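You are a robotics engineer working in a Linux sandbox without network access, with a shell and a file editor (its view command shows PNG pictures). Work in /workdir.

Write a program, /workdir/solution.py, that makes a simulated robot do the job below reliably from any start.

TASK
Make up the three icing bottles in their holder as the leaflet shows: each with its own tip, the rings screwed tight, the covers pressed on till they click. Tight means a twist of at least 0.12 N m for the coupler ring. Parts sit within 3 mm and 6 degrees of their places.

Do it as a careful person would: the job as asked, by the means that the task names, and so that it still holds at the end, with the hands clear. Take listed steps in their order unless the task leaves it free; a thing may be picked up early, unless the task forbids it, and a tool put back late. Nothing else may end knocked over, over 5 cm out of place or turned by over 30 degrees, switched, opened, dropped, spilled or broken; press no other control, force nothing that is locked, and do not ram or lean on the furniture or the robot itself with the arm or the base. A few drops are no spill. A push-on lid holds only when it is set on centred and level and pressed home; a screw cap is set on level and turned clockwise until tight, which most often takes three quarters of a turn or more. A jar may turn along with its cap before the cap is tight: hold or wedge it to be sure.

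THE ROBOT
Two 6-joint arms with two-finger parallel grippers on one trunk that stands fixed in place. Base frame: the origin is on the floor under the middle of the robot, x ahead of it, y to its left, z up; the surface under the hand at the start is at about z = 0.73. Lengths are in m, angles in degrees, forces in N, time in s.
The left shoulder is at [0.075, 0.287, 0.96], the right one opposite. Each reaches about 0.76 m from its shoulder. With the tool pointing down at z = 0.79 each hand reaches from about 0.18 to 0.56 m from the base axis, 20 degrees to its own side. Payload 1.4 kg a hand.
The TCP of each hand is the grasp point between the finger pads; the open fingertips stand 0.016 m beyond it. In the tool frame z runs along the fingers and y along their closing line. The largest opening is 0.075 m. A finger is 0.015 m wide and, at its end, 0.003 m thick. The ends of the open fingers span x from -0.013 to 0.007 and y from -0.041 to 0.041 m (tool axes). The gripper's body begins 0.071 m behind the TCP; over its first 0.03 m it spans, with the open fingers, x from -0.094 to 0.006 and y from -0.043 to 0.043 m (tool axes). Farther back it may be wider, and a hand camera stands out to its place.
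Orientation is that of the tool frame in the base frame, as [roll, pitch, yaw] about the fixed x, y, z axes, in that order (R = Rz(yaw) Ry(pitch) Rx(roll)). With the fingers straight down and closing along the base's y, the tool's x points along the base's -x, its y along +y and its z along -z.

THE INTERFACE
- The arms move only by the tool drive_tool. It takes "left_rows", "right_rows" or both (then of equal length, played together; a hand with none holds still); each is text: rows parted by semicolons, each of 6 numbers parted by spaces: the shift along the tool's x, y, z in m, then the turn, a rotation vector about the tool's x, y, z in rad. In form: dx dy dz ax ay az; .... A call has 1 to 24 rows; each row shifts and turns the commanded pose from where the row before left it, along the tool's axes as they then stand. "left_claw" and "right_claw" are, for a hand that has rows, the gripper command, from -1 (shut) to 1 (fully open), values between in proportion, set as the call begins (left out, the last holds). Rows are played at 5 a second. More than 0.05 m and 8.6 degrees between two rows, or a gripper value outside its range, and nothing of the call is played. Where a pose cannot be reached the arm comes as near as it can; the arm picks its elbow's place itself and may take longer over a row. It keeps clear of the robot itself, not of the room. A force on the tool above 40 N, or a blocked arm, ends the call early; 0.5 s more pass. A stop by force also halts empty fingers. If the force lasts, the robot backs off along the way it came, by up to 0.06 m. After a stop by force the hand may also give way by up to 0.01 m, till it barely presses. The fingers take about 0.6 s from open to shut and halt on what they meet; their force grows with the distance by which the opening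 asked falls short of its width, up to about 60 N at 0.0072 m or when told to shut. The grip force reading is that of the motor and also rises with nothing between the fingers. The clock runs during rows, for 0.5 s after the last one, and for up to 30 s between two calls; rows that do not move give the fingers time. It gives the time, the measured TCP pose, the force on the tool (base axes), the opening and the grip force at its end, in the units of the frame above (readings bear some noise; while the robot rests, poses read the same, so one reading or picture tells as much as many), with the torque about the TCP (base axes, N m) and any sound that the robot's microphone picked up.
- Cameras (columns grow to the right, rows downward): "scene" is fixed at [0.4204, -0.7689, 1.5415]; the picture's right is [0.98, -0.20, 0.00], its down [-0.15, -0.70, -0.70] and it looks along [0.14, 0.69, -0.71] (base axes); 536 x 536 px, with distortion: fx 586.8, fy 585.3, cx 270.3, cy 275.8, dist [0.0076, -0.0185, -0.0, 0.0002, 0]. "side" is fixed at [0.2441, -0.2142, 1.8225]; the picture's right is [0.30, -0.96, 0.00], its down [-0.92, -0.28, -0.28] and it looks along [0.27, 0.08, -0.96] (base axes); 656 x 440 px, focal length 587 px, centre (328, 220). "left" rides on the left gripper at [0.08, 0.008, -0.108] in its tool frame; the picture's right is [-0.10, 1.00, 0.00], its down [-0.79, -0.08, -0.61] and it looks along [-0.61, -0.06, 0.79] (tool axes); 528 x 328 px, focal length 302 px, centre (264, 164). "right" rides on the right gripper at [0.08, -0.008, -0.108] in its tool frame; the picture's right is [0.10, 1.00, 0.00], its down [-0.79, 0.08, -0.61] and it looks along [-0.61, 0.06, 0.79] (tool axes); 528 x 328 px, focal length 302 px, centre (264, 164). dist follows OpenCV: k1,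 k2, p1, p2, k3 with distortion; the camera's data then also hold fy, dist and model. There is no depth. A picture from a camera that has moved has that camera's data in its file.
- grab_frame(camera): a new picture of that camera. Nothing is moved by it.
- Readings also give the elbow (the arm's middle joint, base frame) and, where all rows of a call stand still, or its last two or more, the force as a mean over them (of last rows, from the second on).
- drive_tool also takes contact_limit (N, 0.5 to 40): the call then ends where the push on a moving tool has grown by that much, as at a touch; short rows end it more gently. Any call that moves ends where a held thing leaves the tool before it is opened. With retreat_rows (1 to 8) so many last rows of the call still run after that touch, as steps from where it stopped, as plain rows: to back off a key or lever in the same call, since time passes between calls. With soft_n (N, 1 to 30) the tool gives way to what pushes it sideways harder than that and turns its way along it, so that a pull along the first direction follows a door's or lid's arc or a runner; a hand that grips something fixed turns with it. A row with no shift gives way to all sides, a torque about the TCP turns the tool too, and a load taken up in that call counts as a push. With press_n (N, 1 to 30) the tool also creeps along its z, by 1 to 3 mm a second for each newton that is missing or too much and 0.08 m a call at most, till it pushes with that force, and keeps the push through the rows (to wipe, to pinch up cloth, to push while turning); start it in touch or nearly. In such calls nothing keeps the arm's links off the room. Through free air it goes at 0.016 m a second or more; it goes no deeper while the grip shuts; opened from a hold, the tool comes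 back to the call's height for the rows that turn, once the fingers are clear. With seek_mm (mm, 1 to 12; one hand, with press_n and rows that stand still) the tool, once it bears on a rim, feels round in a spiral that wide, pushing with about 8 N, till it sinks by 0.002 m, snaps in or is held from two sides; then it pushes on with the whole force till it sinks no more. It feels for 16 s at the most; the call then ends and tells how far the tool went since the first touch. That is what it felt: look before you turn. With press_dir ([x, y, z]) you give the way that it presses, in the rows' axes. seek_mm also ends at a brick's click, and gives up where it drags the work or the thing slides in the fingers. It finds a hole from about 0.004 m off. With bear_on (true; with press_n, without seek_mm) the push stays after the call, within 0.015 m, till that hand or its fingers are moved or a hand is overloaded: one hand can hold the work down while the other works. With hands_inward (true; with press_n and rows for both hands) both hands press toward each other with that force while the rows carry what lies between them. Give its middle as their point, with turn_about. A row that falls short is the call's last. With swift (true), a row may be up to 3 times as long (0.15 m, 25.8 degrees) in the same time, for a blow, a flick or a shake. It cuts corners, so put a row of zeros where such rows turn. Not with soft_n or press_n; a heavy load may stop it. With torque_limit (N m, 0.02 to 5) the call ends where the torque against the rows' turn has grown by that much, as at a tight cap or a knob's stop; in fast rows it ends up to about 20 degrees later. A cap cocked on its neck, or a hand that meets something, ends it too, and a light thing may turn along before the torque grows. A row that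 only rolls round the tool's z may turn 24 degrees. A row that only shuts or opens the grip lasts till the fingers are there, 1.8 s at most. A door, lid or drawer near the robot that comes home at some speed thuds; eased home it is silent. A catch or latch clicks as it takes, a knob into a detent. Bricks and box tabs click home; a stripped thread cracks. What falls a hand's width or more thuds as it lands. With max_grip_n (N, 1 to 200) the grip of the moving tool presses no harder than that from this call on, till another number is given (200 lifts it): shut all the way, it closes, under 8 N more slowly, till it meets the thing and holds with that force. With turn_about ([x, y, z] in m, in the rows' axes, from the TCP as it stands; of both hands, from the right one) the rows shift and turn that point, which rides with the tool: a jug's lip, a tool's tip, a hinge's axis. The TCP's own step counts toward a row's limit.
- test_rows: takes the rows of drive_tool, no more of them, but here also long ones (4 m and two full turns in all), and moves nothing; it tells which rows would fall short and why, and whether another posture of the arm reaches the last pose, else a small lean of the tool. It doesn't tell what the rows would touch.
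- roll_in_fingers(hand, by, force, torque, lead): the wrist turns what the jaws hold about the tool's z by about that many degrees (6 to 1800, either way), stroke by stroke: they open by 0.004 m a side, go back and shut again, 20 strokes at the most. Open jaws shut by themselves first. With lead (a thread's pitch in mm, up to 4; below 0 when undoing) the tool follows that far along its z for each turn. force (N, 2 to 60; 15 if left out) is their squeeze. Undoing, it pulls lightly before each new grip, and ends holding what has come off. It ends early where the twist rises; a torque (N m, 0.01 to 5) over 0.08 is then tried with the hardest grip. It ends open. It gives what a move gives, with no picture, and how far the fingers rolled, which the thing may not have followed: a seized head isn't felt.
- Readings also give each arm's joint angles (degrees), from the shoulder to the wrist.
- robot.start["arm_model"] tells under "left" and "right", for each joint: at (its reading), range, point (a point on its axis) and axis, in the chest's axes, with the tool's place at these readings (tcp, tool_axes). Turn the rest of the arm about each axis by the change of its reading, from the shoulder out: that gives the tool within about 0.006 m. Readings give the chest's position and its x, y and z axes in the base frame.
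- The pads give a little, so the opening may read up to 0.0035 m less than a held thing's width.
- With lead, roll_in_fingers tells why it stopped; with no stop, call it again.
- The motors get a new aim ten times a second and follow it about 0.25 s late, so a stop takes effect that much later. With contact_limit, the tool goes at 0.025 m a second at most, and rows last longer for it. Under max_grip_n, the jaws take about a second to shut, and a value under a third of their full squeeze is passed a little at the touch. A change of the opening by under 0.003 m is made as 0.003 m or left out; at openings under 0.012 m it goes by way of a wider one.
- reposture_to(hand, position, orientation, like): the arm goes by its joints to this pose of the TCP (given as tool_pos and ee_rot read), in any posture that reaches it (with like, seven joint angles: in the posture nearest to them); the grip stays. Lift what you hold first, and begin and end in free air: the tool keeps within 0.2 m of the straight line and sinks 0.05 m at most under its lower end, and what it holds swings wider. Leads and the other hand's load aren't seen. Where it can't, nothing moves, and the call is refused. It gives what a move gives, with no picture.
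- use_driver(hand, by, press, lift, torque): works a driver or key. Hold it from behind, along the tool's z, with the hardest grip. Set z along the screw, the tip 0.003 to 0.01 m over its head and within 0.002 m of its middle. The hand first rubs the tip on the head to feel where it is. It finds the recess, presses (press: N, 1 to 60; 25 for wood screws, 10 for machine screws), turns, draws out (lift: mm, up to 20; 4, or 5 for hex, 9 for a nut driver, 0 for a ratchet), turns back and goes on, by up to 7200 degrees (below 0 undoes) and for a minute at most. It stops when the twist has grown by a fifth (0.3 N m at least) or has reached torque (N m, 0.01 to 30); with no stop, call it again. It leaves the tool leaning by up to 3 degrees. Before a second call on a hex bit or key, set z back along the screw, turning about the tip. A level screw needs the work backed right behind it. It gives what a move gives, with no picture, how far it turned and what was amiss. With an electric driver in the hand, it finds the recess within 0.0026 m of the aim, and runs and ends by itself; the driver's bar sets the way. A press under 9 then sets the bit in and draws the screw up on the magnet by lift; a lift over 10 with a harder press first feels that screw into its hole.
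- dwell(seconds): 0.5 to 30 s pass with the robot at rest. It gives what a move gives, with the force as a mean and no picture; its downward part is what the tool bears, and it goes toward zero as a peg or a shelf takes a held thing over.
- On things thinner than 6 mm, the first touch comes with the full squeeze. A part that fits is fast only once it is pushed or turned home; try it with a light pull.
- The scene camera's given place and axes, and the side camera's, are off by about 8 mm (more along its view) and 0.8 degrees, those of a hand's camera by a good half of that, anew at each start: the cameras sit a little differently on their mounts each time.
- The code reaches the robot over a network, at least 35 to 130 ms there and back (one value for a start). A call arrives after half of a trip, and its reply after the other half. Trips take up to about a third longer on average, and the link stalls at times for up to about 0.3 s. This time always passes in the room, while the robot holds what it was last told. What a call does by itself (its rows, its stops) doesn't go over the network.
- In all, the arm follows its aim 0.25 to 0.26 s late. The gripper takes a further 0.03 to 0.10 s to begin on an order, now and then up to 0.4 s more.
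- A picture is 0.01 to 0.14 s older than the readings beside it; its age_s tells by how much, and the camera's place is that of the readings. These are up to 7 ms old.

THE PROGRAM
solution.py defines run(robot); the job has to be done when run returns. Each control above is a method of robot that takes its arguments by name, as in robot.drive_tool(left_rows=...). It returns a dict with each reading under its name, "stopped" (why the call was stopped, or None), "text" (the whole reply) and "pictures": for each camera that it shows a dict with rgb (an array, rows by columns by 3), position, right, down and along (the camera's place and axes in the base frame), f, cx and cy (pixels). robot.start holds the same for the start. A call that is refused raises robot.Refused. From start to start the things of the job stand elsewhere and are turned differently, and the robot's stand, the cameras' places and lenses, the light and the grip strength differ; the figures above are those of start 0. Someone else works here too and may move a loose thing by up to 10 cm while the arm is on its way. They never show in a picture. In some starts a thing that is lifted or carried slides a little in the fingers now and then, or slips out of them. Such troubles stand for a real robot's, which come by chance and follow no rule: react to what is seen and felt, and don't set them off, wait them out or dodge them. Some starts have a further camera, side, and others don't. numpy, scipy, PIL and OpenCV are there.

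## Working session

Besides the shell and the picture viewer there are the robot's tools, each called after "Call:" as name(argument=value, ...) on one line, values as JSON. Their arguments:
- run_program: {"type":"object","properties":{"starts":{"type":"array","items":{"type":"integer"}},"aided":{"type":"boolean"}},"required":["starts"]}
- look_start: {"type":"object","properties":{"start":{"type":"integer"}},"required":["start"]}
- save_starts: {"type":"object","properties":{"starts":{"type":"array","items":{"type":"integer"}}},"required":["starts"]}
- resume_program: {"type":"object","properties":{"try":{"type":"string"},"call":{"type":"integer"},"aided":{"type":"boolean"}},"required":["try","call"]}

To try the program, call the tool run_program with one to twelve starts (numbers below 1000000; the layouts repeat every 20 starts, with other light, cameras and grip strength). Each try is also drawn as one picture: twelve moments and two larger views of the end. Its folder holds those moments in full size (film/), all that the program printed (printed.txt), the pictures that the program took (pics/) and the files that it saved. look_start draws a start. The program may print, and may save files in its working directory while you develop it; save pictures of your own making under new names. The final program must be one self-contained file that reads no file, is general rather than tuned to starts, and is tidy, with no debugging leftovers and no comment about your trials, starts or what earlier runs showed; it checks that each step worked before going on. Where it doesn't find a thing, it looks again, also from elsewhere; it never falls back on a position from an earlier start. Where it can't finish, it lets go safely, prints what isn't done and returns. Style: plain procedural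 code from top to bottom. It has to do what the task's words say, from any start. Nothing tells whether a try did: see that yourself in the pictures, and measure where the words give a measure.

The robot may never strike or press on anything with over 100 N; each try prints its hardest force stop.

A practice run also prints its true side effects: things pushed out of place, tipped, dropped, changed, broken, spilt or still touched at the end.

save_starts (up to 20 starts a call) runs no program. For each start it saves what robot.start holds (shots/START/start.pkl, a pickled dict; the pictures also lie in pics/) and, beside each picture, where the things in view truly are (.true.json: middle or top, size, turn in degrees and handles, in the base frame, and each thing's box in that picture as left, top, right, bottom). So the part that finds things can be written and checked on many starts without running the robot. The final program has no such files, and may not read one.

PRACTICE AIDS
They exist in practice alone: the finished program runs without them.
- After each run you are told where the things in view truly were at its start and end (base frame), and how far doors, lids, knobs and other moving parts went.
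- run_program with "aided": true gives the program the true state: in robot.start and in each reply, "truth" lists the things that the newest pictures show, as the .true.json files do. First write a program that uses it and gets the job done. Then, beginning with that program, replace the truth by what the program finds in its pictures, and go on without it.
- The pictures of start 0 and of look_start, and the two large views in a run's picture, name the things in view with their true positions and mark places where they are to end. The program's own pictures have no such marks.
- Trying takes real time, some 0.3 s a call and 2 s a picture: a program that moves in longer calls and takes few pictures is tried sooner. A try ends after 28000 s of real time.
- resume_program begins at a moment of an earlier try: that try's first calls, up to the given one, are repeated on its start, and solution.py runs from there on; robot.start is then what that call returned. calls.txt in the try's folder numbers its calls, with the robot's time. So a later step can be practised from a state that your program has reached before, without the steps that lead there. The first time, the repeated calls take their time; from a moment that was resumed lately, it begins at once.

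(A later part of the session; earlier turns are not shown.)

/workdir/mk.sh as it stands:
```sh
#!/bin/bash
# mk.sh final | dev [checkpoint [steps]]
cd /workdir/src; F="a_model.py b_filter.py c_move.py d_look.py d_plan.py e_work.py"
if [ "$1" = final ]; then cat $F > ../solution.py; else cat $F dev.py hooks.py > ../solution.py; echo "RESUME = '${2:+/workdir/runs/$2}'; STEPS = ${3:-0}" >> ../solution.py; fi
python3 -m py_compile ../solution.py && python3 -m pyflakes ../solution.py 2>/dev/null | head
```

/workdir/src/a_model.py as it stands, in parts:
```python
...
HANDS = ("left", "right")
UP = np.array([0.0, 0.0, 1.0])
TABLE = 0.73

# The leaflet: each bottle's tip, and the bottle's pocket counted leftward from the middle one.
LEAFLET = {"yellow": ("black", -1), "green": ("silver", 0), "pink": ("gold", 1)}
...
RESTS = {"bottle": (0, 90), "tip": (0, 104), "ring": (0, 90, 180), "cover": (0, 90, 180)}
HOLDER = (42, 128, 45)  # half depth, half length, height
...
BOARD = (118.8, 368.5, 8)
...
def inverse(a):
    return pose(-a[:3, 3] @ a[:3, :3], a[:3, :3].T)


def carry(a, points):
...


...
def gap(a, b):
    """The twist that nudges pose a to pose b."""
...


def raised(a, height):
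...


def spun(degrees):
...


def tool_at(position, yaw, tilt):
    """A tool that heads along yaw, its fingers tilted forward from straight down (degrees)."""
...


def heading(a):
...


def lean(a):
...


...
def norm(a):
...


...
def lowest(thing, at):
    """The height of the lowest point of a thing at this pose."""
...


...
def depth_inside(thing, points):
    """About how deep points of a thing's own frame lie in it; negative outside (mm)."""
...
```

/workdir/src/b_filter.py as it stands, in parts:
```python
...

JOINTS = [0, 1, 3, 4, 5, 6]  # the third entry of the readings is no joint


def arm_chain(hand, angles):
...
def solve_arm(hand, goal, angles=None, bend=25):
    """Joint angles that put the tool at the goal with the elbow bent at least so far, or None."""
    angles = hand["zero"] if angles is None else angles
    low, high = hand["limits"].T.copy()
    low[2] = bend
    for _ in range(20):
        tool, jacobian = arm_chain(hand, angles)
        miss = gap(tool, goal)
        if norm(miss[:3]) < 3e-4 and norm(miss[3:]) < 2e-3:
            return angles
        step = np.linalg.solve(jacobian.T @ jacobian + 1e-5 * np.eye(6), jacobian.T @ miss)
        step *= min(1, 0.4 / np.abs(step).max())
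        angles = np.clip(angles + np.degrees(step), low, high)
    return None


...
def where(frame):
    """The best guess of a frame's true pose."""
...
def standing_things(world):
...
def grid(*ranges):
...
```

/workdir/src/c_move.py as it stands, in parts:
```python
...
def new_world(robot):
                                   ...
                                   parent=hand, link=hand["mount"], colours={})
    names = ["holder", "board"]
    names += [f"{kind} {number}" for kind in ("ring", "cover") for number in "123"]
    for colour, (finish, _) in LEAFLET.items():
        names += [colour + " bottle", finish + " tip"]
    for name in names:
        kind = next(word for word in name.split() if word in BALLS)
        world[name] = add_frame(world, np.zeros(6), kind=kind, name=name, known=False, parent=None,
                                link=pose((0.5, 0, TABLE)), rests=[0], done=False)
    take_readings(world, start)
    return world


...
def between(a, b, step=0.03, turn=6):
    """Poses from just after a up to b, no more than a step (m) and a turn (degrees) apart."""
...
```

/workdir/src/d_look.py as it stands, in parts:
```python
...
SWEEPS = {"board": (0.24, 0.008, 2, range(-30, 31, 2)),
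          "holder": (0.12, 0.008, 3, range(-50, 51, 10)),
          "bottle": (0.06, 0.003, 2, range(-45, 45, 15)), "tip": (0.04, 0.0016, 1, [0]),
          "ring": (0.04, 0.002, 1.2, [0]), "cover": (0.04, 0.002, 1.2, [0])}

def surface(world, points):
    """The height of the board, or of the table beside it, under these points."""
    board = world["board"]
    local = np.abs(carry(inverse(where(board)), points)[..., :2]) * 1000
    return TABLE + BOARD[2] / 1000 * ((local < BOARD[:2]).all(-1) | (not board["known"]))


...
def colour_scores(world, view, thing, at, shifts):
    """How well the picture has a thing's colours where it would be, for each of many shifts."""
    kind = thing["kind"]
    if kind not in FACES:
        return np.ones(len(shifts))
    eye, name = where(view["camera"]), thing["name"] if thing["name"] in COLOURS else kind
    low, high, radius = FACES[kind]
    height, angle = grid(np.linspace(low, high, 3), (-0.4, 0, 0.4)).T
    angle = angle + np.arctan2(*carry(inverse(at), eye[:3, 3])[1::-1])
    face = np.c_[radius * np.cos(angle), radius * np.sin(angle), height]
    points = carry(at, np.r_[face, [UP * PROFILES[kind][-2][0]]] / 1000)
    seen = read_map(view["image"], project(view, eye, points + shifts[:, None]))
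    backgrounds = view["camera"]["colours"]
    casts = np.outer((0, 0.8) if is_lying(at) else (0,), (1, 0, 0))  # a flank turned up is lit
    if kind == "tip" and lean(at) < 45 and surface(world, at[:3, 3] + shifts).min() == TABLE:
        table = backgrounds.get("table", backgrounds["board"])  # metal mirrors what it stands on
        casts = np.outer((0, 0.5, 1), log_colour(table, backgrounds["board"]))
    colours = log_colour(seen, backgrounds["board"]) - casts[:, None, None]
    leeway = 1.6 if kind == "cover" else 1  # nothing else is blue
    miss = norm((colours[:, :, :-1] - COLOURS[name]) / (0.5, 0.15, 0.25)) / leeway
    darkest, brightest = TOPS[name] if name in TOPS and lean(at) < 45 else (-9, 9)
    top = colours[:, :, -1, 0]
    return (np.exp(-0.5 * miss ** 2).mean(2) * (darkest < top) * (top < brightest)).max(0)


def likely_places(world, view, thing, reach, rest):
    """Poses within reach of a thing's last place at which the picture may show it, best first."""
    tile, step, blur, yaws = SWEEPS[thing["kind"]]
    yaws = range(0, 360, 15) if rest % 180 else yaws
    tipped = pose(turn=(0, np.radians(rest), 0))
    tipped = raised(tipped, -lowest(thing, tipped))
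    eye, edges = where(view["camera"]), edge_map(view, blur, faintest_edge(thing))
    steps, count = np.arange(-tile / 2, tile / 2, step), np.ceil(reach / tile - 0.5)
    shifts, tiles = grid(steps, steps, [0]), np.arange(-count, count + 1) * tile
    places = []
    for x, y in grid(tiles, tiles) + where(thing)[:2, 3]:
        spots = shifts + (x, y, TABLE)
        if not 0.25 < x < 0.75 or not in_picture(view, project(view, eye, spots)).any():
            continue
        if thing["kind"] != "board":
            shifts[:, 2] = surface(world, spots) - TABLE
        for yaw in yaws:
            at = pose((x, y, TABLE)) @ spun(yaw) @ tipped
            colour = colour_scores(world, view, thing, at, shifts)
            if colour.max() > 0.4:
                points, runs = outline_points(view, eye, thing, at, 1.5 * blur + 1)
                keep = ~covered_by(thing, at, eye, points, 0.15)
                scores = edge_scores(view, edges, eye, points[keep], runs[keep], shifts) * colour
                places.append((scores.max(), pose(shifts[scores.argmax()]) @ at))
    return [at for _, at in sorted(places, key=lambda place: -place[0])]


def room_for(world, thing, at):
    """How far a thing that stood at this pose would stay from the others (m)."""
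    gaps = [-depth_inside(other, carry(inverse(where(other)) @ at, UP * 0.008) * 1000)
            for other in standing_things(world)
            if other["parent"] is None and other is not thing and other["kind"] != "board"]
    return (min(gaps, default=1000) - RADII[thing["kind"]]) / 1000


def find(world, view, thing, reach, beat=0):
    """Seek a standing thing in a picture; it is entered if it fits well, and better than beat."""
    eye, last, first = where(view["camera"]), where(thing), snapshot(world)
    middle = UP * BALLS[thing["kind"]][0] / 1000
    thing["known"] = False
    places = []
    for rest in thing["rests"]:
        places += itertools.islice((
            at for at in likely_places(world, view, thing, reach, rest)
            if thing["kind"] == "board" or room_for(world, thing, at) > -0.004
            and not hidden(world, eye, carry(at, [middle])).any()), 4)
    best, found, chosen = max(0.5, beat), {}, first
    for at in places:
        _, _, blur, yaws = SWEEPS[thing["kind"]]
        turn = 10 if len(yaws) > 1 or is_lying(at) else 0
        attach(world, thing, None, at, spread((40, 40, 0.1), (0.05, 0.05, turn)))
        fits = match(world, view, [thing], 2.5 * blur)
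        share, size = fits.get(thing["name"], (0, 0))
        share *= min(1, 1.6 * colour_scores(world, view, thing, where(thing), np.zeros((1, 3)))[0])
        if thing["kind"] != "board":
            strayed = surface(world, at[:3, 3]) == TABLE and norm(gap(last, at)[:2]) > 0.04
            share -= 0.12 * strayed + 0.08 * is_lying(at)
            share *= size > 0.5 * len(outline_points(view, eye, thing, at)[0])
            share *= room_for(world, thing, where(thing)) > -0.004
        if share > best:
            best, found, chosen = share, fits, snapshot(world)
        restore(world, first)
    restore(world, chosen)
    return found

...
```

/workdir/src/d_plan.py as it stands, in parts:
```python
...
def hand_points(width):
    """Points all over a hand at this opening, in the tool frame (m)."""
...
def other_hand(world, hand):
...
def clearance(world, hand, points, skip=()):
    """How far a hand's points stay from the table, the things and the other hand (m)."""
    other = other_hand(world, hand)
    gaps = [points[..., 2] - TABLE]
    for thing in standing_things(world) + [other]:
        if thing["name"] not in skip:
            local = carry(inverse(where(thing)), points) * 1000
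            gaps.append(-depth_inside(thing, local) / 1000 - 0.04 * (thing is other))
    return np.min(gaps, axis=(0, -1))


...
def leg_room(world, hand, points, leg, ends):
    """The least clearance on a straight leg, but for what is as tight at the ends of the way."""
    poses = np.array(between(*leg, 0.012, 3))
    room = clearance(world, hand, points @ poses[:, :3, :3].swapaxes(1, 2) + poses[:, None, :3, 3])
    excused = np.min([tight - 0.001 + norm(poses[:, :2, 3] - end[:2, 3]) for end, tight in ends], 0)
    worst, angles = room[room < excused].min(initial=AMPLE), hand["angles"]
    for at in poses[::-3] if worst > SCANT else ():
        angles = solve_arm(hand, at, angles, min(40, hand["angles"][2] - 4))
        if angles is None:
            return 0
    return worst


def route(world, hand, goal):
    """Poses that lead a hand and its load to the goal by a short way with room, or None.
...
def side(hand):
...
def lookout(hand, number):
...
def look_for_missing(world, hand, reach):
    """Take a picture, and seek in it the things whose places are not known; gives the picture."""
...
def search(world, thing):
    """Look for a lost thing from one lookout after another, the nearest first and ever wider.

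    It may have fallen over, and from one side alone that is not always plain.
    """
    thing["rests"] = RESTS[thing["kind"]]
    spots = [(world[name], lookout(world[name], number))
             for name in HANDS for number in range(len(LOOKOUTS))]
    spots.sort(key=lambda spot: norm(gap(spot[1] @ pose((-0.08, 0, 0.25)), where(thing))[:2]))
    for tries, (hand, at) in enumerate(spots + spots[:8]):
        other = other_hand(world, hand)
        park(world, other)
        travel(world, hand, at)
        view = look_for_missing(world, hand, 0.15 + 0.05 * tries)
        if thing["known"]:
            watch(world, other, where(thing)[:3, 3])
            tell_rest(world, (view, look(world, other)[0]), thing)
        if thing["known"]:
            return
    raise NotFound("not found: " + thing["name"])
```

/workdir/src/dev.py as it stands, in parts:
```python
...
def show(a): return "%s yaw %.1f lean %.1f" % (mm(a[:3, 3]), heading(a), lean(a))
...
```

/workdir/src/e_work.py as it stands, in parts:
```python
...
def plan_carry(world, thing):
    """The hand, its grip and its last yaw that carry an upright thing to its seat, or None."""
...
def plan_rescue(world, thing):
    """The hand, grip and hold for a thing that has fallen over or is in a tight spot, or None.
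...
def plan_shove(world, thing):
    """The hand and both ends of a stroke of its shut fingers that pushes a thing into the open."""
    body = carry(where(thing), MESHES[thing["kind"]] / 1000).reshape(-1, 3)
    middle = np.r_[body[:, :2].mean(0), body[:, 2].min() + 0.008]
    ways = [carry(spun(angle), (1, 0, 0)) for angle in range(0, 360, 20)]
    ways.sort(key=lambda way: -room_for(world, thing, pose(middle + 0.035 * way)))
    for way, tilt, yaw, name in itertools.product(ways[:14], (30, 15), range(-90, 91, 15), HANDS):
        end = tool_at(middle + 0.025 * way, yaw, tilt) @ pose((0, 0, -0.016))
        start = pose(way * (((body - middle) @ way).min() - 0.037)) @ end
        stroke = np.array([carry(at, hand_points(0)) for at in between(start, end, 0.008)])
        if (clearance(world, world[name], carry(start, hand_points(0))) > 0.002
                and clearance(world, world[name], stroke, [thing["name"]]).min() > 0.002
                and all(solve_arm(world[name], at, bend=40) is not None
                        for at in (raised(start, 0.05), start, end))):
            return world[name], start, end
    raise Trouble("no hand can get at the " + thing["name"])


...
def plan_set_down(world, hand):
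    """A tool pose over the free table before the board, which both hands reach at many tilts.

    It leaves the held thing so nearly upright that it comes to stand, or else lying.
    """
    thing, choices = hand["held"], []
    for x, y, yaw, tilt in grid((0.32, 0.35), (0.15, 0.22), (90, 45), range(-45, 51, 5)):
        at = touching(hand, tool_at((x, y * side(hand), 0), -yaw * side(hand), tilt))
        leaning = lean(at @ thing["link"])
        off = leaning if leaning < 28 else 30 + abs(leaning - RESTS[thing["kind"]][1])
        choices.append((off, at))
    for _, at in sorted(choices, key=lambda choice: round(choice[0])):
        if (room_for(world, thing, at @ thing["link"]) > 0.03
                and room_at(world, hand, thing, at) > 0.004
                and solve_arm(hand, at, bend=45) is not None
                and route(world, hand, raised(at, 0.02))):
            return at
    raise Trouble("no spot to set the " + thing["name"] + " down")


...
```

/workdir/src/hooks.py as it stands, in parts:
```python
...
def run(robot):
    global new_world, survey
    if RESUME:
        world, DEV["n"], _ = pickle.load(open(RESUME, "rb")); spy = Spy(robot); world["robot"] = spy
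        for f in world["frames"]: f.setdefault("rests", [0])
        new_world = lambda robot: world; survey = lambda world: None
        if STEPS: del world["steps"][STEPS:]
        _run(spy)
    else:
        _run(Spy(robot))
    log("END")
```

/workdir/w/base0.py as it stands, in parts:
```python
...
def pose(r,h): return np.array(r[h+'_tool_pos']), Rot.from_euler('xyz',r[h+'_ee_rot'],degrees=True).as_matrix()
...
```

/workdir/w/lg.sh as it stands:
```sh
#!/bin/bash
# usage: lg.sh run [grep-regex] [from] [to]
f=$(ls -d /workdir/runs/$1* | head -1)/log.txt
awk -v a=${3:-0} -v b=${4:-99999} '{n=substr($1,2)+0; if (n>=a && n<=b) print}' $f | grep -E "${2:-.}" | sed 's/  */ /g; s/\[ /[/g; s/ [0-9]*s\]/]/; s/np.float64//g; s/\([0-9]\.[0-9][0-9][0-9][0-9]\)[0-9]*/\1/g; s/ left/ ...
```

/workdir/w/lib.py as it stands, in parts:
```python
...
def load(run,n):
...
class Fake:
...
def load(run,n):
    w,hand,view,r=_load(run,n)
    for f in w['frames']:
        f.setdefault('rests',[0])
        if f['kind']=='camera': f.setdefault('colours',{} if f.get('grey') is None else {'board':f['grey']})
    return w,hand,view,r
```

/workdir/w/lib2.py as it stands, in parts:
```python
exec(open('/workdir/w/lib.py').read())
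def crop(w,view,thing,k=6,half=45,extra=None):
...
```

```bash
cd /workdir && cat > w/ed.py <<'EOF'
import glob
def sub(a,b,files=None):
    hits=[f for f in (files or sorted(glob.glob('/workdir/src/[a-e]_*.py'))) if a in open(f).read()]
    assert len(hits)==1,(a,hits)
    s=open(hits[0]).read(); assert s.count(a)==1,(a,s.count(a)); open(hits[0],'w').write(s.replace(a,b))
EOF
python3 - <<'EOF'
exec(open('/workdir/w/ed.py').read())
sub('''    """Joint angles that put the tool at the goal with the elbow bent at least so far, or None."""
    angles = hand["zero"] if angles is None else angles
    low, high = hand["limits"].T.copy()
    low[2] = bend
''','''    """Joint angles that put the tool at the goal with the elbow bent at least so far, or None.

    Going on from given angles, a joint may stay about as far out as it is now.
    """
    low, high = hand["limits"].T.copy()
    low[2] = bend
    if angles is None:
        angles = hand["zero"]
    else:
        low, high = np.minimum(low, hand["angles"] - 4), np.maximum(high, hand["angles"] + 4)
''')
sub('''solve_arm(hand, at, angles, min(40, hand["angles"][2] - 4))''','''solve_arm(hand, at, angles, 40)''')
sub('''    """How far a hand's points stay from the table, the things and the other hand (m)."""
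    other = other_hand(world, hand)
    gaps = [points[..., 2] - TABLE]
''','''    """How far a hand's points stay from the table, the trunk, the things and the other hand (m)."""
    other = other_hand(world, hand)
    gaps = [points[..., 2] - TABLE, points[..., 0] - TRUNK]
''')
sub('''TABLE = 0.73
''','''TABLE = 0.73
TRUNK = 0.15  # no part of a hand may come nearer to the robot than this x
''')
sub('''                and solve_arm(hand, at, bend=45) is not None
                and route''','''                and solve_arm(hand, at @ pose((0, 0, -0.045)), bend=45) is not None
                and route''')
sub('''def surface(world, points):
    """The height of the board, or of the table beside it, under these points."""
    board = world["board"]
    local = np.abs(carry(inverse(where(board)), points)[..., :2]) * 1000
    return TABLE + BOARD[2] / 1000 * ((local < BOARD[:2]).all(-1) | (not board["known"]))
''','''def surface(world, thing, points):
    """The height of the table or board under these points; a lost thing may be on the holder."""
    height = TABLE
    for name, size, counts in (("board", BOARD, thing["kind"] != "board"),
                               ("holder", HOLDER, thing["lost"])):
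        local = np.abs(carry(inverse(where(world[name])), points)[..., :2]) * 1000
        over = (local < size[:2]).all(-1) | (not world[name]["known"])
        height = height + size[2] / 1000 * (over & counts)
    return height


def rests(thing):
    return RESTS[thing["kind"]] if thing["lost"] else (0,)


def resting_poses(thing, rest):
    """How a thing may be turned when it rests at this lean; a bottle also lies on an edge."""
    yaws = range(0, 360, 15) if rest % 180 else SWEEPS[thing["kind"]][3]
    rolls = (0, 45) if rest and thing["kind"] == "bottle" else (0,)
    turned = [spun(yaw) @ pose(turn=(0, np.radians(rest), 0)) @ spun(roll)
              for yaw, roll in grid(yaws, rolls)]
    return [raised(at, -lowest(thing, at)) for at in turned]
''')
sub('''    if kind == "tip" and lean(at) < 45 and surface(world, at[:3, 3] + shifts).min() == TABLE:''','''    if kind == "tip" and lean(at) < 45 and (at[2, 3] + shifts[:, 2]).min() < TABLE + 0.004:''')
sub('''    tile, step, blur, yaws = SWEEPS[thing["kind"]]
    yaws = range(0, 360, 15) if rest % 180 else yaws
    tipped = pose(turn=(0, np.radians(rest), 0))
    tipped = raised(tipped, -lowest(thing, tipped))
''','''    tile, step, blur, _ = SWEEPS[thing["kind"]]
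''')
sub('''    places = []
    for x, y in grid(tiles, tiles)''','''    ways, places = resting_poses(thing, rest), []
    for x, y in grid(tiles, tiles)''')
sub('''        if thing["kind"] != "board":
            shifts[:, 2] = surface(world, spots) - TABLE
        for yaw in yaws:
            at = pose((x, y, TABLE)) @ spun(yaw) @ tipped
''','''        shifts[:, 2] = surface(world, thing, spots) - TABLE
        for at in pose((x, y, TABLE)) @ ways:
''')
sub('''    """How far a thing that stood at this pose would stay from the others (m)."""
    gaps = [-depth_inside(other, carry(inverse(where(other)) @ at, UP * 0.008) * 1000)
            for other in standing_things(world)
            if other["parent"] is None and other is not thing and other["kind"] != "board"]
    return''','''    """How far a thing that stood at this pose would stay from the others at its level (m)."""
    ground = world["holder"] if at[2, 3] > TABLE + HOLDER[2] / 1000 else None
    gaps = [-depth_inside(other, carry(inverse(where(other)) @ at, UP * 0.008) * 1000)
            for other in standing_things(world)
            if other["parent"] is ground and other is not thing and other["kind"] != "board"]
    return''')
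sub('''    for rest in thing["rests"]:
        places +=''','''    for rest in rests(thing):
        places +=''')
sub('''for rest in thing["rests"]
''','''for rest in rests(thing)
''')
sub('''            strayed = surface(world, at[:3, 3]) == TABLE and norm(gap(last, at)[:2]) > 0.04
''','''            off_board = surface(world, thing, at[:3, 3]) != TABLE + BOARD[2] / 1000
            strayed = off_board and norm(gap(last, at)[:2]) > 0.04
''')
sub('''    thing["rests"] = RESTS[thing["kind"]]
''','''    thing["lost"] = True
''')
sub('''rests=[0], done=False''','''lost=False, done=False''')
sub('''f.setdefault("rests", [0])''','''f.setdefault("lost", len(f.get("rests", [0])) > 1)''',['src/hooks.py'])
s=open('w/lib.py').read().replace("f.setdefault('rests',[0])","f.setdefault('lost',len(f.get('rests',[0]))>1)"); open('w/lib.py','w').write(s)
EOF
grep -n "rests\|surface(" src/[a-e]_*.py
python3 w/t72.py
```

```text
src/c_move.py:119:    """A free arm rests near its command: mend the note of it where a stop has put that off."""
src/d_look.py:21:def surface(world, thing, points):
src/d_look.py:32:def rests(thing):
src/d_look.py:37:    """How a thing may be turned when it rests at this lean; a bottle also lies on an edge."""
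src/d_look.py:97:        shifts[:, 2] = surface(world, thing, spots) - TABLE
src/d_look.py:123:    for rest in rests(thing):
src/d_look.py:137:            off_board = surface(world, thing, at[:3, 3]) != TABLE + BOARD[2] / 1000
src/d_look.py:150:    """Choose how a found thing rests, by the length of outline that these pictures bear out.
src/d_look.py:156:    places = [at for view in views for rest in rests(thing)
src/e_work.py:12:# far above it the thing may be let go (mm). A ring that stays higher rests on the tip's flange.
[{'name': 'pink icing bottle', 'centre': [0.628, 0.228, 0.765], 'size': [0.044, 0.044, 0.111], 'yaw': -153.0, 'tilt': 90, 'foot_top_z': [0.734, 0.796]}]
137 ['[601.  274.1 765.4] yaw -60.0 lean 90.0', '[604.  271.1 759.8] yaw -60.0 lean 90.0', '[583.  268.1 765.4] yaw -45.0 lean 90.0']
   {'pink bottle': (np.float64(0.7875300982507067), 118)} [0.6] [602.2 276.  765.4] yaw -63.2 lean 90.0 [-71.  71.  -0.]
   {'pink bottle': (np.float64(0.7767408973924449), 118)} [0.6] [603.  275.6 764.8] yaw -63.4 lean 90.3 [-70.  71.  -1.]
   {'pink bottle': (np.float64(0.422174194463121), 118)} [0.6] [610.9 273.1 759.8] yaw -63.9 lean 90.0 [-100.    0.   -0.]
   {'pink bottle': (np.float64(0.35155027819396767), 116)} [0.6] [603.3 271.3 759.3] yaw -60.8 lean 89.5 [-100.    1.    1.]
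{'pink bottle': (np.float64(0.7875300982507067), 118)}
139 ['[601.  274.1 765.4] yaw -60.0 lean 90.0', '[613.  280.1 765.4] yaw -75.0 lean 90.0', '[610.  280.1 765.4] yaw -75.0 lean 90.0']
   {'pink bottle': (np.float64(0.7793694217216188), 92)} [0.5] [602.3 276.  765.4] yaw -63.3 lean 90.0 [-71.  71.  -0.]
   {'pink bottle': (np.float64(0.7879266505210488), 92)} [0.5] [603.1 275.6 765.1] yaw -63.4 lean 90.6 [-69.  73.  -1.]
   {'pink bottle': (np.float64(0.7729442877394979), 93)} [0.5] [603.  276.2 765.4] yaw -64.1 lean 90.0 [-71.  71.   0.]
   {'pink bottle': (np.float64(0.7803620016169653), 90)} [0.5] [603.5 276.6 764.8] yaw -64.2 lean 89.1 [-69.  72.   2.]
{'pink bottle': (np.float64(0.7793694217216188), 92)}
141 ['[592.  295.1 765.4] yaw -60.0 lean 90.0', '[646.  223.1 757.4] yaw 120.0 lean 90.0', '[577.  289.1 765.4] yaw -45.0 lean 90.0']
   {'pink bottle': (np.float64(0.489806822263216), 81)} [0.4] [591.5 296.8 765.4] yaw -63.5 lean 90.0 [-71.  71.  -0.]
   {'pink bottle': (np.float64(0.48577345593438703), 80)} [0.4] [591.1 297.5 765.3] yaw -63.6 lean 89.4 [-69.  72.   1.]
   {'pink bottle': (np.float64(0.4603883316071548), 91)} [0.5] [641.8 219.2 757.4] yaw 116.2 lean 90.0 [-71.  71.   0.]
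   {'pink bottle': (np.float64(0.47687735134516607), 90)} [0.5] [645.  221.6 757.1] yaw 119.1 lean 89.0 [-76.  65.   2.]
{}
145 ['[574.  223.1 759.8] yaw -0.0 lean 90.0', '[577.  235.1 759.8] yaw -15.0 lean 90.0', '[571.  226.1 765.4] yaw 0.0 lean 90.0']
   {'pink bottle': (np.float64(0.40740531462749413), 54)} [0.6] [571.2 224.5 759.8] yaw -1.0 lean 90.0 [-100.   -0.    0.]
   {'pink bottle': (np.float64(0.4251830212986043), 52)} [0.6] [570.1 224.5 759.9] yaw -0.4 lean 88.8 [-100.   -1.    2.]
   {'pink bottle': (np.float64(0.2037146997455262), 70)} [0.6] [576.4 236.5 759.8] yaw -16.1 lean 90.0 [-100.   -0.   -0.]
   {'pink bottle': (np.float64(0.27386763600615005), 68)} [0.6] [581.2 234.8 759.5] yaw -16.7 lean 94.0 [-100.    2.   -7.]
{}
147 ['[604.  274.1 765.4] yaw -60.0 lean 90.0', '[655.  205.1 757.4] yaw 120.0 lean 90.0', '[616.  280.1 765.4] yaw -75.0 lean 90.0']
   {'pink bottle': (np.float64(0.7561086076424792), 111)} [0.5] [601.3 274.8 765.4] yaw -62.9 lean 90.0 [-71.  71.  -0.]
   {'pink bottle': (np.float64(0.7573132946589897), 112)} [0.5] [602.4 275.  764.9] yaw -63.0 lean 90.6 [-71.  71.  -1.]
   {'pink bottle': (np.float64(0.5212568785424118), 109)} [0.5] [650.6 204.5 757.4] yaw 117.1 lean 90.0 [-71.  71.   0.]
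   {'pink bottle': (np.float64(0.5375054961255209), 110)} [0.5] [649.8 204.8 757.6] yaw 120.9 lean 88.3 [-69.  72.   3.]
{'pink bottle': (np.float64(0.7561086076424792), 111)}
```

```bash
cd /workdir && python3 - <<'EOF'
exec(open('/workdir/w/ed.py').read())
sub('''    ways.sort(key=lambda way: -room_for(world, thing, pose(middle + 0.035 * way)))
''','''    ends = [pose(middle + 0.035 * way) for way in ways]
    ways.sort(key=lambda way: 0.005 * way[0]  # toward the robot, where there is a choice
              - min(0.03, room_for(world, thing, pose(middle + 0.035 * way))))
''')
sub('''    ends = [pose(middle + 0.035 * way) for way in ways]
''','')
EOF
cat > w/t73.py <<'EOF'
exec(open('/workdir/w/lib2.py').read())
w,hand,view,r=load('049_start417',137)
w['robot']=Fake(); w['robot'].reply=r
t=w['pink bottle']; t['lost']=True
t0=time.time(); look_for_missing(w,hand,0.15); print(time.time()-t0, show(where(t)))
print(plan_carry(w,t), plan_rescue(w,t))
h,a,b=plan_shove(w,t); print(h['name'],show(a),show(b))
# body clearance of the usual poses
for name in HANDS:
    h=w[name]
    print([round(carry(lookout(h,k),hand_points(0.075))[:,0].min(),3) for k in range(8)], carry(tool_at((0.32, 0.37 * side(h), 0.95), -5 * side(h), 20),hand_points(.075))[:,0].min())
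print(carry(tool_at((.3155,-.1728,.7485),160,-35),hand_points(.05))[:,0].min())
w,_,_=pickle.load(open('/workdir/runs/049_start420/cp_0609.pkl','rb'))
for f in w['frames']: f.setdefault('lost',False)
h=w['right']; way=route(w,h,tool_at((0.32, 0.37 * side(h), 0.95), -5 * side(h), 20)); print([show(x) for x in way])
EOF
python3 w/t73.py; python3 w/t65.py "black tip" 0171 104 40 | tail -3
```

```text
2.5528371334075928 [602.2 276.  765.4] yaw -63.2 lean 90.0
None None
left [638.8 165.8 759.9] yaw -30.0 lean 150.0 [626.8 233.7 759.9] yaw -30.0 lean 150.0
[np.float64(0.192), np.float64(0.216), np.float64(0.256), np.float64(0.319), np.float64(0.317), np.float64(0.176), np.float64(0.195), np.float64(0.429)] 0.17541874917910905
[np.float64(0.192), np.float64(0.216), np.float64(0.256), np.float64(0.319), np.float64(0.317), np.float64(0.176), np.float64(0.195), np.float64(0.429)] 0.17541874917910905
0.12320338371865958Traceback (most recent call last):
  File "/workdir/w/t73.py", line 15, in <module>
    h=w['right']; way=route(w,h,tool_at((0.32, 0.37 * side(h), 0.95), -5 * side(h), 20)); print([show(x) for x in way])
                                                                                                                  ^^^
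TypeError: 'NoneType' object is not iterable
Traceback (most recent call last):
  File "/workdir/w/t65.py", line 15, in <module>
    c=home[:3,3]+np.r_[rng.normal(0,.035,2),0]+(0,0.02*np.sign(.035-home[1,3]),0); c[2]=surface(w,c)
                                                                                        ~~~~~~~^^^^^
TypeError: surface() missing 1 required positional argument: 'points'
```

```bash
cd /workdir && sed -i 's/surface(w,c)/surface(w,t,c)/' w/t65.py && cat w/t65.py | head -20; cat > w/t74.py <<'EOF'
exec(open('/workdir/w/lib2.py').read())
w,_,_=pickle.load(open('/workdir/runs/049_start420/cp_0609.pkl','rb'))
h=w['right']; goal=tool_at((0.32, 0.37 * side(h), 0.95), -5 * side(h), 20)
start=where(h); points=hand_points(h['width'])
ends = [(at, clearance(w, h, carry(at, points))) for at in (start, goal)]
print([e[1] for e in ends])
for back, lift in grid((0,), (0, 0.02, 0.04, 0.07, 0.1, 0.13, 0.17, 0.21)):
    via = pose(carry(spun(heading(start)), (-back, 0, lift))) @ start
    poses = np.array(between(via,goal, 0.012, 3))
    print(back,lift,round(leg_room(w,h,points,(start,via),ends),3),solve_arm(h,via,h['angles']),round(leg_room(w,h,points,(via,goal),ends),3), min(carry(p,points)[:,0].min() for p in poses))
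EOF
python3 w/t74.py
```

```text
exec(open('/workdir/w/lib2.py').read())
import time
# random drops: how many have a plan
name,cp,rest,count=sys.argv[1],sys.argv[2],int(sys.argv[3]),int(sys.argv[4])
w=pickle.load(open('/workdir/runs/049_start321/cp_%s.pkl'%cp,'rb'))[0]
for n in HANDS:
    h=w[n]; goal=tool_at((0.32,0.37*side(h),0.95),-5*side(h),20); h['angles']=solve_arm(h,goal); h['read']=goal; h['terms']=error_terms(h,h['angles']); h['errors']=h['errors']*0; h['width']=.04
t=w[name]; home=where(t); rng=np.random.default_rng(1); bad=[]; k=0
def overlap(at):
    p=carry(at,MESHES[t['kind']][:,::2].reshape(-1,3)/1000); P=MESHES[t['kind']][:,::2]/1000
    p=np.vstack([carry(at,(P[1:]*a+P[:-1]*(1-a)).reshape(-1,3)) for a in (0,.25,.5,.75)])
    return max(depth_inside(o,carry(inverse(where(o)),p)*1000).max() for o in standing_things(w) if o is not t and o['kind']!='board')
while k<count:
    tipped=pose(turn=(0,np.radians(rest),0)); tipped=raised(tipped,-lowest(t,tipped))
    c=home[:3,3]+np.r_[rng.normal(0,.035,2),0]+(0,0.02*np.sign(.035-home[1,3]),0); c[2]=surface(w,t,c)
    at=pose(c)@spun(rng.uniform(0,360))@tipped; at=pose(np.r_[(c-carry(at,UP*BALLS[t['kind']][0]/1000))[:2],0])@at
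    d=np.r_[(home[:3,3]-c)[:2],0]; d/=norm(d)
    for i in range(40):
        if overlap(at)<0: break
        at=pose(d*.002)@at
[np.float64(-0.00902386189049234), np.float64(0.02541874917910905)]
0.0 0.0 0.02 [ 17.8   0.9 174.6 -43.5  70.2 -18.3] -0.007 0.1434452884340966
0.0 0.02 0.02 [ 17.8 -10.5 172.8 -30.3  70.2 -18.3] -0.006 0.1435765373375486
0.0 0.04 0.02 [ 17.8 -19.7 170.4 -18.6  70.2 -18.3] -0.006 0.14372246360272833
0.0 0.07 0.02 [ 17.8 -29.3 165.6  -4.3  70.2 -18.3] -0.006 0.1438856647185433
0.0 0.1 0.02 [ 17.8 -35.  160.1   7.   70.2 -18.3] -0.006 0.14406938693673899
0.0 0.13 0.02 [ 17.8 -38.2 154.2  16.1  70.2 -18.3] -0.006 0.14406938693673899
0.0 0.17 0.02 [ 17.8 -39.7 145.5  26.3  70.2 -18.3] -0.006 0.14406938693673899
0.0 0.21 0.02 [ 17.8 -39.3 136.2  35.1  70.2 -18.3] -0.006 0.14406938693673899
```

```bash
cd /workdir && python3 - <<'EOF'
exec(open('/workdir/w/ed.py').read())
sub('''    """How far a hand's points stay from the table, the trunk, the things and the other hand (m)."""
    other = other_hand(world, hand)
    gaps = [points[..., 2] - TABLE, points[..., 0] - TRUNK]
''','''    """How far a hand's points stay from the table, the things and the other hand (m)."""
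    other = other_hand(world, hand)
    gaps = [points[..., 2] - TABLE]
''')
sub('''TRUNK = 0.15  # no part of a hand may come nearer to the robot than this x
''','')
sub('''    """Joint angles that put the tool at the goal with the elbow bent at least so far, or None.

    Going on from given angles, a joint may stay about as far out as it is now.
    """
    low, high = hand["limits"].T.copy()
    low[2] = bend
    if angles is None:
        angles = hand["zero"]
    else:
        low, high = np.minimum(low, hand["angles"] - 4), np.maximum(high, hand["angles"] + 4)
''','''    """Joint angles that put the tool at the goal with the elbow bent at least so far, or None.

    A way that goes on from given angles may stay as cramped as the arm is now.
    """
    low, high = hand["limits"].T.copy()
    low[2] = bend
    if angles is not None:
        low, high = np.minimum(low, hand["angles"] - 4), np.maximum(high, hand["angles"] + 4)
    elif carry(goal, WRIST)[0] > TRUNK:
        angles = hand["zero"]
    else:
        return None
''')
sub('''JOINTS = [0, 1, 3, 4, 5, 6]  # the third entry of the readings is no joint
''','''JOINTS = [0, 1, 3, 4, 5, 6]  # the third entry of the readings is no joint
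WRIST, TRUNK = (-0.045, 0, -0.2), 0.19  # the wrist in the tool frame, and its least x
''')
EOF
cat >> w/t74.py <<'EOF'
print(carry(tool_at((.3155,-.1728,.7485),160,-35),WRIST))
print([show(x) for x in route(w,h,goal)])
EOF
python3 w/t74.py | tail -3;  python3 w/t65.py "black tip" 0171 104 40 | tail -3
```

```text
0.0 0.21 0.02 [ 17.8 -39.3 136.2  35.1  70.2 -18.3] 0.02 0.14406938693673899
[ 0.2 -0.1  0.9]
['[ 284.8 -182.5  795.8] yaw 44.5 lean 129.1', '[ 320. -370.  950.] yaw 5.0 lean 160.0', '[ 320. -370.  950.] yaw 5.0 lean 160.0']Traceback (most recent call last):
  File "/workdir/w/t65.py", line 15, in <module>
    c=home[:3,3]+np.r_[rng.normal(0,.035,2),0]+(0,0.02*np.sign(.035-home[1,3]),0); c[2]=surface(w,t,c)
                                                                                        ~~~~~~~^^^^^^^
  File "<string>", line 753, in surface
KeyError: 'lost'
```

```bash
cd /workdir && sed -i "s/^t=w\[name\];/t=w[name]; t['lost']=False;/" w/t65.py && python3 w/t65.py "black tip" 0171 104 40 | tail -3; python3 - <<'EOF'
exec(open('/workdir/w/lib2.py').read())
print(carry(tool_at((.3155,-.1728,.7485),160,-35),WRIST)*1000)
EOF
./mk.sh dev 049_start418/cp_0185.pkl 4; W=200 w/lg.sh 049_start418 . 170 200 | head -30
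```

```text
  none [466.5 -93.1 752. ] yaw 92.5 lean 104.0 gap 6.4 right [ 463.2 -108.4  759.9] yaw -0.0 lean 150.0 -> [-9.6 54.6  0. ] 1s
  none [ 512.3 -123.9  752. ] yaw 164.1 lean 104.0 gap 11.3 right [ 454.1 -104.6  759.9] yaw -15.0 lean 150.0 -> [ 59.8 -21.8   0. ] 1s
black tip 104 6 of 40
[ 173.1 -121.   886.5]
[171] find (0) silver tip beat 0.42 -> {} st est [447.2 -149.5 758.9] lean 0.0 true-est [-0.2 -0.5 0.1] yaw -90.0 tilt 0
[171] look take R [-0. 0.4 -0.2] [0.1 -0. 0. ] ho:66 bo:75 r2:70 r3:80 c2:89 yb:68 bt:73 gb:39 st:26 gt:53 2.3s
[171] bt est [518.9 -151.2 774.1] lean 0.3 true-est [0.1 0.2 -0.1] yaw -90.0 tilt 0
[171] FAULT drop black tip
[177] TROUBLE the black tip slipped out
[179] free_hands (2) done
[179] PART black tip cp 179
[181] find (0) silver tip beat 0.57 -> {} st est [447.2 -149.6 758.9] lean 0.0 true-est [-0.2 -0.4 0.1] yaw -90.0 tilt 0
[181] look look_for_missing R [0. 0.3 0.7] [0.1 -0. 0. ] ho:60 bo:74 r1:84 r2:76 r3:81 c1:87 c2:87 c3:77 yb:64 gb:61 st:41 pb:64 gt:73 1.5s
[181] find (0) black tip beat 0.00 -> 0.72 bt est [557. -112.1 746.8] lean 104.0 true-est [1. 0.1 0.2] yaw -134.0 tilt 103
[182] watch (1) [555. 78.9 899.7] yaw -84.7 lean 130.2
[183] look search L [1.4 1.3 -0.4] [0.9 -0.7 0.2] ho:83 bo:81 r1:65 r2:68 c2:76 c3:71 yb:58 gb:69 st:73 pb:71 gt:73 2.5s
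[183] bt est [557.1 -112.1 746.8] lean 104.0 true-est [0.9 0.1 0.2] yaw -134.0 tilt 103
[183] find (0) black tip beat 1.00 -> {} bt est [557.1 -112.1 746.8] lean 104.0 true-est [0.9 0.1 0.2] yaw -134.0 tilt 103
[183] search (4) bt est [557.1 -112.1 746.8] lean 104.0 true-est [0.9 0.1 0.2] yaw -134.0 tilt 103
[185] plan_carry (0) black tip None
[185] TROUBLE no hand can take the black tip
[185] free_hands (0) done
[185] PART black tip cp 185
[185] plan_carry (0) black tip None
[185] TROUBLE no hand can take the black tip
[185] free_hands (0) done
[185] PART black tip cp 185
[185] plan_carry (0) black tip None
[185] TROUBLE no hand can take the black tip
[185] free_hands (0) done
[185] PART black tip cp 185
[185] plan_carry (0) black tip None
[185] TROUBLE no hand can take the black tip
[185] free_hands (0) done
```

Call:
resume_program(try="049_start418", call=185, aided=true)

```text
start 418: the program ran to its end; ended at 590 s after 138 calls; force stops 0; side effects: none; picture: runs/050_start418/film.png
truly, at the start (base frame, m): marble bottle holder middle [0.532, 0.035, 0.761], turned -90.0 degrees; pink icing bottle middle [0.582, 0.335, 0.793], turned -84.0 degrees; gold piping tip middle [0.597, -0.15, 0.759], turned -90.0 degrees; green icing bottle middle [0.542, 0.235, 0.793], turned -99.0 degrees; silver piping tip middle [0.447, -0.15, 0.759], turned -90.0 degrees; yellow icing bottle middle [0.472, 0.335, 0.793], turned -76.0 degrees; black piping tip middle [0.522, -0.15, 0.759], turned -90.0 degrees; coupler ring middle [0.447, -0.22, 0.746], turned 180.0 degrees; tip cover middle [0.447, -0.285, 0.748], turned 180.0 degrees; coupler ring middle [0.522, -0.22, 0.746], turned 180.0 degrees; tip cover middle [0.522, -0.285, 0.748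], turned 180.0 degrees; coupler ring middle [0.597, -0.22, 0.746], turned 180.0 degrees; tip cover middle [0.597, -0.285, 0.748], turned 180.0 degrees; bottle board middle [0.522, 0.035, 0.734], turned -90.0 degrees
truly, at the end (base frame, m): marble bottle holder middle [0.532, 0.035, 0.761], turned -90.0 degrees; pink icing bottle middle [0.531, 0.116, 0.802], turned -90.0 degrees; gold piping tip middle [0.597, -0.15, 0.759], turned -90.0 degrees; green icing bottle middle [0.531, 0.034, 0.802], turned -90.0 degrees; silver piping tip middle [0.447, -0.15, 0.759], turned -90.0 degrees; yellow icing bottle middle [0.532, -0.048, 0.802], turned -91.0 degrees; black piping tip middle [0.531, -0.048, 0.868], turned -22.0 degrees; coupler ring middle [0.447, -0.22, 0.746], turned 180.0 degrees; tip cover middle [0.447, -0.285, 0.748], turned 180.0 degrees; coupler ring middle [0.522, -0.22, 0.746], turned 180.0 degrees; tip cover middle [0.522, -0.285, 0.748], turned 180.0 degrees; coupler ring middle [0.597, -0.22, 0.746], turned 180.0 degrees; tip cover middle [0.597, -0.285, 0.748], turned 180.0 degrees; bottle board middle [0.522, 0.035, 0.734], turned -90.0 degrees
```

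```bash
cd /workdir; W=200 w/lg.sh 050_start418 "plan_|TROUBLE|search|tell_rest|set_jaws|REPLY|PART|check_seated|END" | head -50; ./mk.sh dev 049_start417/cp_0135.pkl 3
```

```text
[185] PART black tip cp 185
[185] plan_carry (0) black tip None
[185] plan_rescue (0) black tip at [572.4 -126.8 752. ] yaw 129.1 lean 104.0: None
[185] plan_shove (0) R [585.9 -110.7 759.9] yaw 45.0 lean 150.0 -> [534. -129.6 759.9] yaw 45.0 lean 150.0
[186] set_jaws (1) R at [320.2 -371.4 949.7] yaw 5.2 lean 160.0 lag [-0.6 1.2 0.1] [0.1 0. -0.2] F [-0.5, -0.2, -1.2] w 0.0 g 30.8
[199] look search L [0.6 0.2 0.3] [0.1 -0.3 0.2] ho:70 bo:80 r1:74 r2:74 r3:76 c1:90 c2:92 c3:93 yb:74 bt:73 gb:63 st:73 1.1s
[199] tell_rest (0) True [531.9 -143.2 752. ] yaw 106.5 lean 104.0 bt est [523.7 -125. 746.8] lean 104.0 true-est [0.3 -1. 0.2] yaw -161.0 tilt 103
[199] search (4) bt est [523.7 -125. 746.8] lean 104.0 true-est [0.3 -1. 0.2] yaw -161.0 tilt 103
[201] plan_carry (0) black tip None
[201] plan_rescue (0) black tip at [531.9 -143.2 752. ] yaw 106.5 lean 104.0: R hold 1 [525.3 -124.2 757.9] yaw -63.5 lean 155.0
[209] set_jaws (1) R at [524.6 -122.9 757.8] yaw -64.6 lean 154.8 lag [0.5 -0.7 -1. ] [-0. 0.1 -0.4] F [-0.8, 0.6, -0.1] w 22.7 g 6.1
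[210] set_jaws (1) R at [524.6 -122.7 757.7] yaw -64.5 lean 154.8 lag [0.5 -0.9 -0.9] [-0. 0.1 -0.5] F [-1.0, -0.1, 1.3] w 22.4 g 13.9
[214] plan_set_down (0) [320. -150. 763.9] yaw 90.0 lean 140.0 load [320.3 -147.7 736.6] yaw -86.9 lean 27.6
[242] look search L [0.5 0.1 -0.6] [0.1 -0.2 0.1] ho:70 bo:83 r1:76 r2:74 r3:80 c1:93 c2:93 c3:89 bt:84 st:75 0.9s
[242] tell_rest (0) True [320.9 -168. 744. ] yaw -84.4 lean 104.0 bt est [320.8 -190. 738.9] lean 104.0 true-est [0.2 -1. 0.1] yaw 8.0 tilt 103
[242] search (4) bt est [320.8 -190. 738.9] lean 104.0 true-est [0.2 -1. 0.1] yaw 8.0 tilt 103
[244] plan_carry (0) black tip None
[244] plan_rescue (0) black tip at [320.9 -168. 744. ] yaw -84.4 lean 104.0: R hold 1 [323.2 -190.9 747.5] yaw 95.6 lean 135.0
[252] set_jaws (1) R at [321.5 -191. 748.2] yaw 94.5 lean 134.9 lag [-0.1 -0.2 -1.9] [0.2 0. -0.5] F [0.4, -0.7, 0.4] w 23.0 g 3.8
[253] set_jaws (1) R at [321.7 -191.1 748. ] yaw 94.5 lean 134.9 lag [-0.4 -0.1 -1.7] [0.2 0.2 -0.4] F [0.6, 0.6, 1.1] w 22.4 g 12.5
[257] plan_set_down (0) [320. -150. 756.8] yaw 90.0 lean 140.0 load [320. -153.5 734.3] yaw -89.9 lean 17.7
[286] look search L [0.4 -0.7 -0.8] [0.1 -0.3 0.1] ho:70 bo:85 r1:81 r2:88 r3:78 c1:91 c2:93 c3:93 yb:62 bt:83 st:77 0.6s
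[286] tell_rest (0) True [318.9 -151.5 730. ] yaw 3.0 lean 0.0 bt est [317. -153.2 750.9] lean 0.0 true-est [0. 0.2 0.1] yaw -20.0 tilt 0
[286] search (4) bt est [317. -153.2 750.9] lean 0.0 true-est [0. 0.2 0.1] yaw -20.0 tilt 0
[288] plan_carry (0) black tip ('right', '[313.7 -153.4 753. ] yaw 20.0 lean 155.0', 20)
[296] set_jaws (1) R at [312.7 -153.4 753. ] yaw 22.3 lean 155.4 lag [0.4 0.6 -1. ] [0.3 -0.4 -0.2] F [-0.6, 0.6, 0.1] w 23.8 g 6.3
[297] set_jaws (1) R at [312.6 -153.4 753. ] yaw 22.3 lean 155.4 lag [0.5 0.6 -1. ] [0.3 -0.4 -0.2] F [0.0, 0.0, 0.1] w 23.5 g 13.5
[320] look check_seated R [0.2 -0.4 0.3] [-0. 0. -0.1] ho:62 bo:75 yb:69 bt:78 gb:69 pb:66 gt:70 0.6s
[321] look check_seated L [-0. -0.2 -0.2] [-0.1 -0. -0. ] ho:65 bo:84 r1:80 r3:76 c1:92 c3:91 yb:70 bt:83 gb:72 st:80 0.9s
[321] check_seated (2) black tip [-0.1 -0.2 0.4] [0. -0.2 0. ]
[323] END
```

Call:
resume_program(try="049_start417", call=135, aided=true)

```text
start 417: the program ran to its end; ended at 376 s after 55 calls; force stops 0; side effects: none; picture: runs/051_start417/film.png
truly, at the start (base frame, m): marble bottle holder middle [0.532, 0.035, 0.761], turned -90.0 degrees; pink icing bottle middle [0.582, 0.335, 0.793], turned -84.0 degrees; gold piping tip middle [0.597, -0.15, 0.759], turned -90.0 degrees; green icing bottle middle [0.542, 0.235, 0.793], turned -99.0 degrees; silver piping tip middle [0.447, -0.15, 0.759], turned -90.0 degrees; yellow icing bottle middle [0.472, 0.335, 0.793], turned -76.0 degrees; black piping tip middle [0.522, -0.15, 0.759], turned -90.0 degrees; coupler ring middle [0.447, -0.22, 0.746], turned 180.0 degrees; tip cover middle [0.447, -0.285, 0.748], turned 180.0 degrees; coupler ring middle [0.522, -0.22, 0.746], turned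 180.0 degrees; tip cover middle [0.522, -0.285, 0.748], turned 180.0 degrees; coupler ring middle [0.597, -0.22, 0.746], turned 180.0 degrees; tip cover middle [0.597, -0.285, 0.748], turned 180.0 degrees; bottle board middle [0.522, 0.035, 0.734], turned -90.0 degrees
truly, at the end (base frame, m): marble bottle holder middle [0.532, 0.035, 0.761], turned -90.0 degrees; pink icing bottle middle [0.601, 0.385, 0.765], turned -154.0 degrees; gold piping tip middle [0.597, -0.15, 0.759], turned -90.0 degrees; green icing bottle middle [0.531, 0.036, 0.802], turned -90.0 degrees; silver piping tip middle [0.447, -0.15, 0.759], turned -90.0 degrees; yellow icing bottle middle [0.532, -0.048, 0.802], turned -91.0 degrees; black piping tip middle [0.522, -0.15, 0.759], turned -90.0 degrees; coupler ring middle [0.447, -0.22, 0.746], turned 180.0 degrees; tip cover middle [0.447, -0.285, 0.748], turned 180.0 degrees; coupler ring middle [0.522, -0.22, 0.746], turned 180.0 degrees; tip cover middle [0.522, -0.285, 0.748], turned 180.0 degrees; coupler ring middle [0.597, -0.22, 0.746], turned 180.0 degrees; tip cover middle [0.597, -0.285, 0.748], turned 180.0 degrees; bottle board middle [0.522, 0.035, 0.734], turned -90.0 degrees
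Stopped: no hand can get at the pink bottle
Not done: pink bottle onto the holder
```

```bash
cd /workdir && W=200 w/lg.sh 051_start417 "plan_|TROUBLE|search|tell_rest|set_jaws|REPLY|PART|check_seated|END" | head -36
```

```text
[135] PART pink bottle cp 135
[139] look search R [-1.4 -2.3 -4. ] [-0.4 -0.2 0. ] ho:93 bo:82 gb:78 pb:73 1.2s
[139] tell_rest (0) True [602.9 274.8 765.4] yaw -63.6 lean 90.0 pb est [627.8 226.9 765.2] lean 90.0 true-est [0.2 1.1 -0.2] yaw -153.0 tilt 90
[139] search (4) pb est [627.8 226.9 765.2] lean 90.0 true-est [0.2 1.1 -0.2] yaw -153.0 tilt 90
[141] plan_carry (0) pink bottle None
[141] plan_rescue (0) pink bottle at [602.9 274.8 765.4] yaw -63.6 lean 90.0: None
[141] plan_shove (0) L [639. 164.3 759.9] yaw -30.0 lean 150.0 -> [627. 232.3 759.9] yaw -30.0 lean 150.0
[142] set_jaws (1) L at [319.7 370.2 948.9] yaw -5.3 lean 160.2 lag [0. -0.1 0.7] [-0.1 -0.1 0.3] F [0.3, -0.1, 0.0] w 0.0 g 45.3
[158] look search R [-0.4 0.3 -0.4] [0.1 -0.2 0.1] ho:62 bo:79 r1:84 r2:87 r3:81 c1:88 c2:89 c3:87 yb:68 bt:82 gb:75 st:67 gt:80 2.4s
[158] tell_rest (0) True [598.8 326. 765.4] yaw -62.9 lean 90.0 pb est [625. 278.5 765.2] lean 90.0 true-est [1. -0.5 -0.2] yaw -153.0 tilt 90
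[158] search (3) pb est [625. 278.5 765.2] lean 90.0 true-est [1. -0.5 -0.2] yaw -153.0 tilt 90
[159] plan_carry (0) pink bottle None
[159] plan_rescue (0) pink bottle at [598.8 326. 765.4] yaw -62.9 lean 90.0: None
[159] plan_shove (0) L [635.7 216. 759.9] yaw -30.0 lean 150.0 -> [623.7 284. 759.9] yaw -30.0 lean 150.0
[160] set_jaws (1) L at [320. 370. 949.8] yaw -5.1 lean 160.0 lag [0. 0. -0.3] [-0.2 0. 0. ] F [-0.2, -0.7, 0.4] w 0.0 g 17.8
[172] look search R [-0.2 -0.3 -0.2] [-0. 0. 0.] ho:60 bo:78 r1:87 r2:87 r3:79 c1:87 c2:89 c3:87 yb:66 bt:83 gb:74 st:69 gt:82 3.1s
[172] tell_rest (0) True [594.5 378. 765.4] yaw -63.0 lean 90.0 pb est [621.2 330.2 765.2] lean 90.0 true-est [0.8 -0.2 -0.2] yaw -153.0 tilt 90
[172] search (3) pb est [621.2 330.2 765.2] lean 90.0 true-est [0.8 -0.2 -0.2] yaw -153.0 tilt 90
[173] plan_carry (0) pink bottle None
[173] plan_rescue (0) pink bottle at [594.5 378. 765.4] yaw -63.0 lean 90.0: None
[173] plan_shove (0) L [644.6 267.6 759.9] yaw 15.0 lean 150.0 -> [610.4 326.9 759.9] yaw 15.0 lean 150.0
[174] set_jaws (1) L at [320.7 369.7 950.1] yaw -5.2 lean 160.1 lag [-0.7 0.5 -0.7] [-0. -0.1 0.1] F [1.0, 0.1, 0.0] w 0.0 g 0.1
[189] look search R [-0.3 -0.4 -0.5] [0.1 0. 0. ] ho:61 bo:80 r1:83 r2:88 r3:83 c1:89 c2:88 c3:87 yb:66 bt:85 gb:76 st:70 gt:77 3.7s
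[189] tell_rest (0) True [582. 434. 757.4] yaw -64.0 lean 90.0 pb est [607.1 385.7 757.2] lean 90.0 true-est [-6.1 -0.7 7.8] yaw -154.0 tilt 90
[189] search (3) pb est [607.1 385.7 757.2] lean 90.0 true-est [-6.1 -0.7 7.8] yaw -154.0 tilt 90
[190] plan_carry (0) pink bottle None
[190] plan_rescue (0) pink bottle at [582. 434. 757.4] yaw -64.0 lean 90.0: None
[190] TROUBLE no hand can get at the pink bottle
[190] PART pink bottle cp 190
[190] plan_carry (0) pink bottle None
[190] plan_rescue (0) pink bottle at [582. 434. 757.4] yaw -64.0 lean 90.0: None
[190] TROUBLE no hand can get at the pink bottle
[190] PART pink bottle cp 190
[190] plan_carry (0) pink bottle None
[190] plan_rescue (0) pink bottle at [582. 434. 757.4] yaw -64.0 lean 90.0: None
[190] TROUBLE no hand can get at the pink bottle
```

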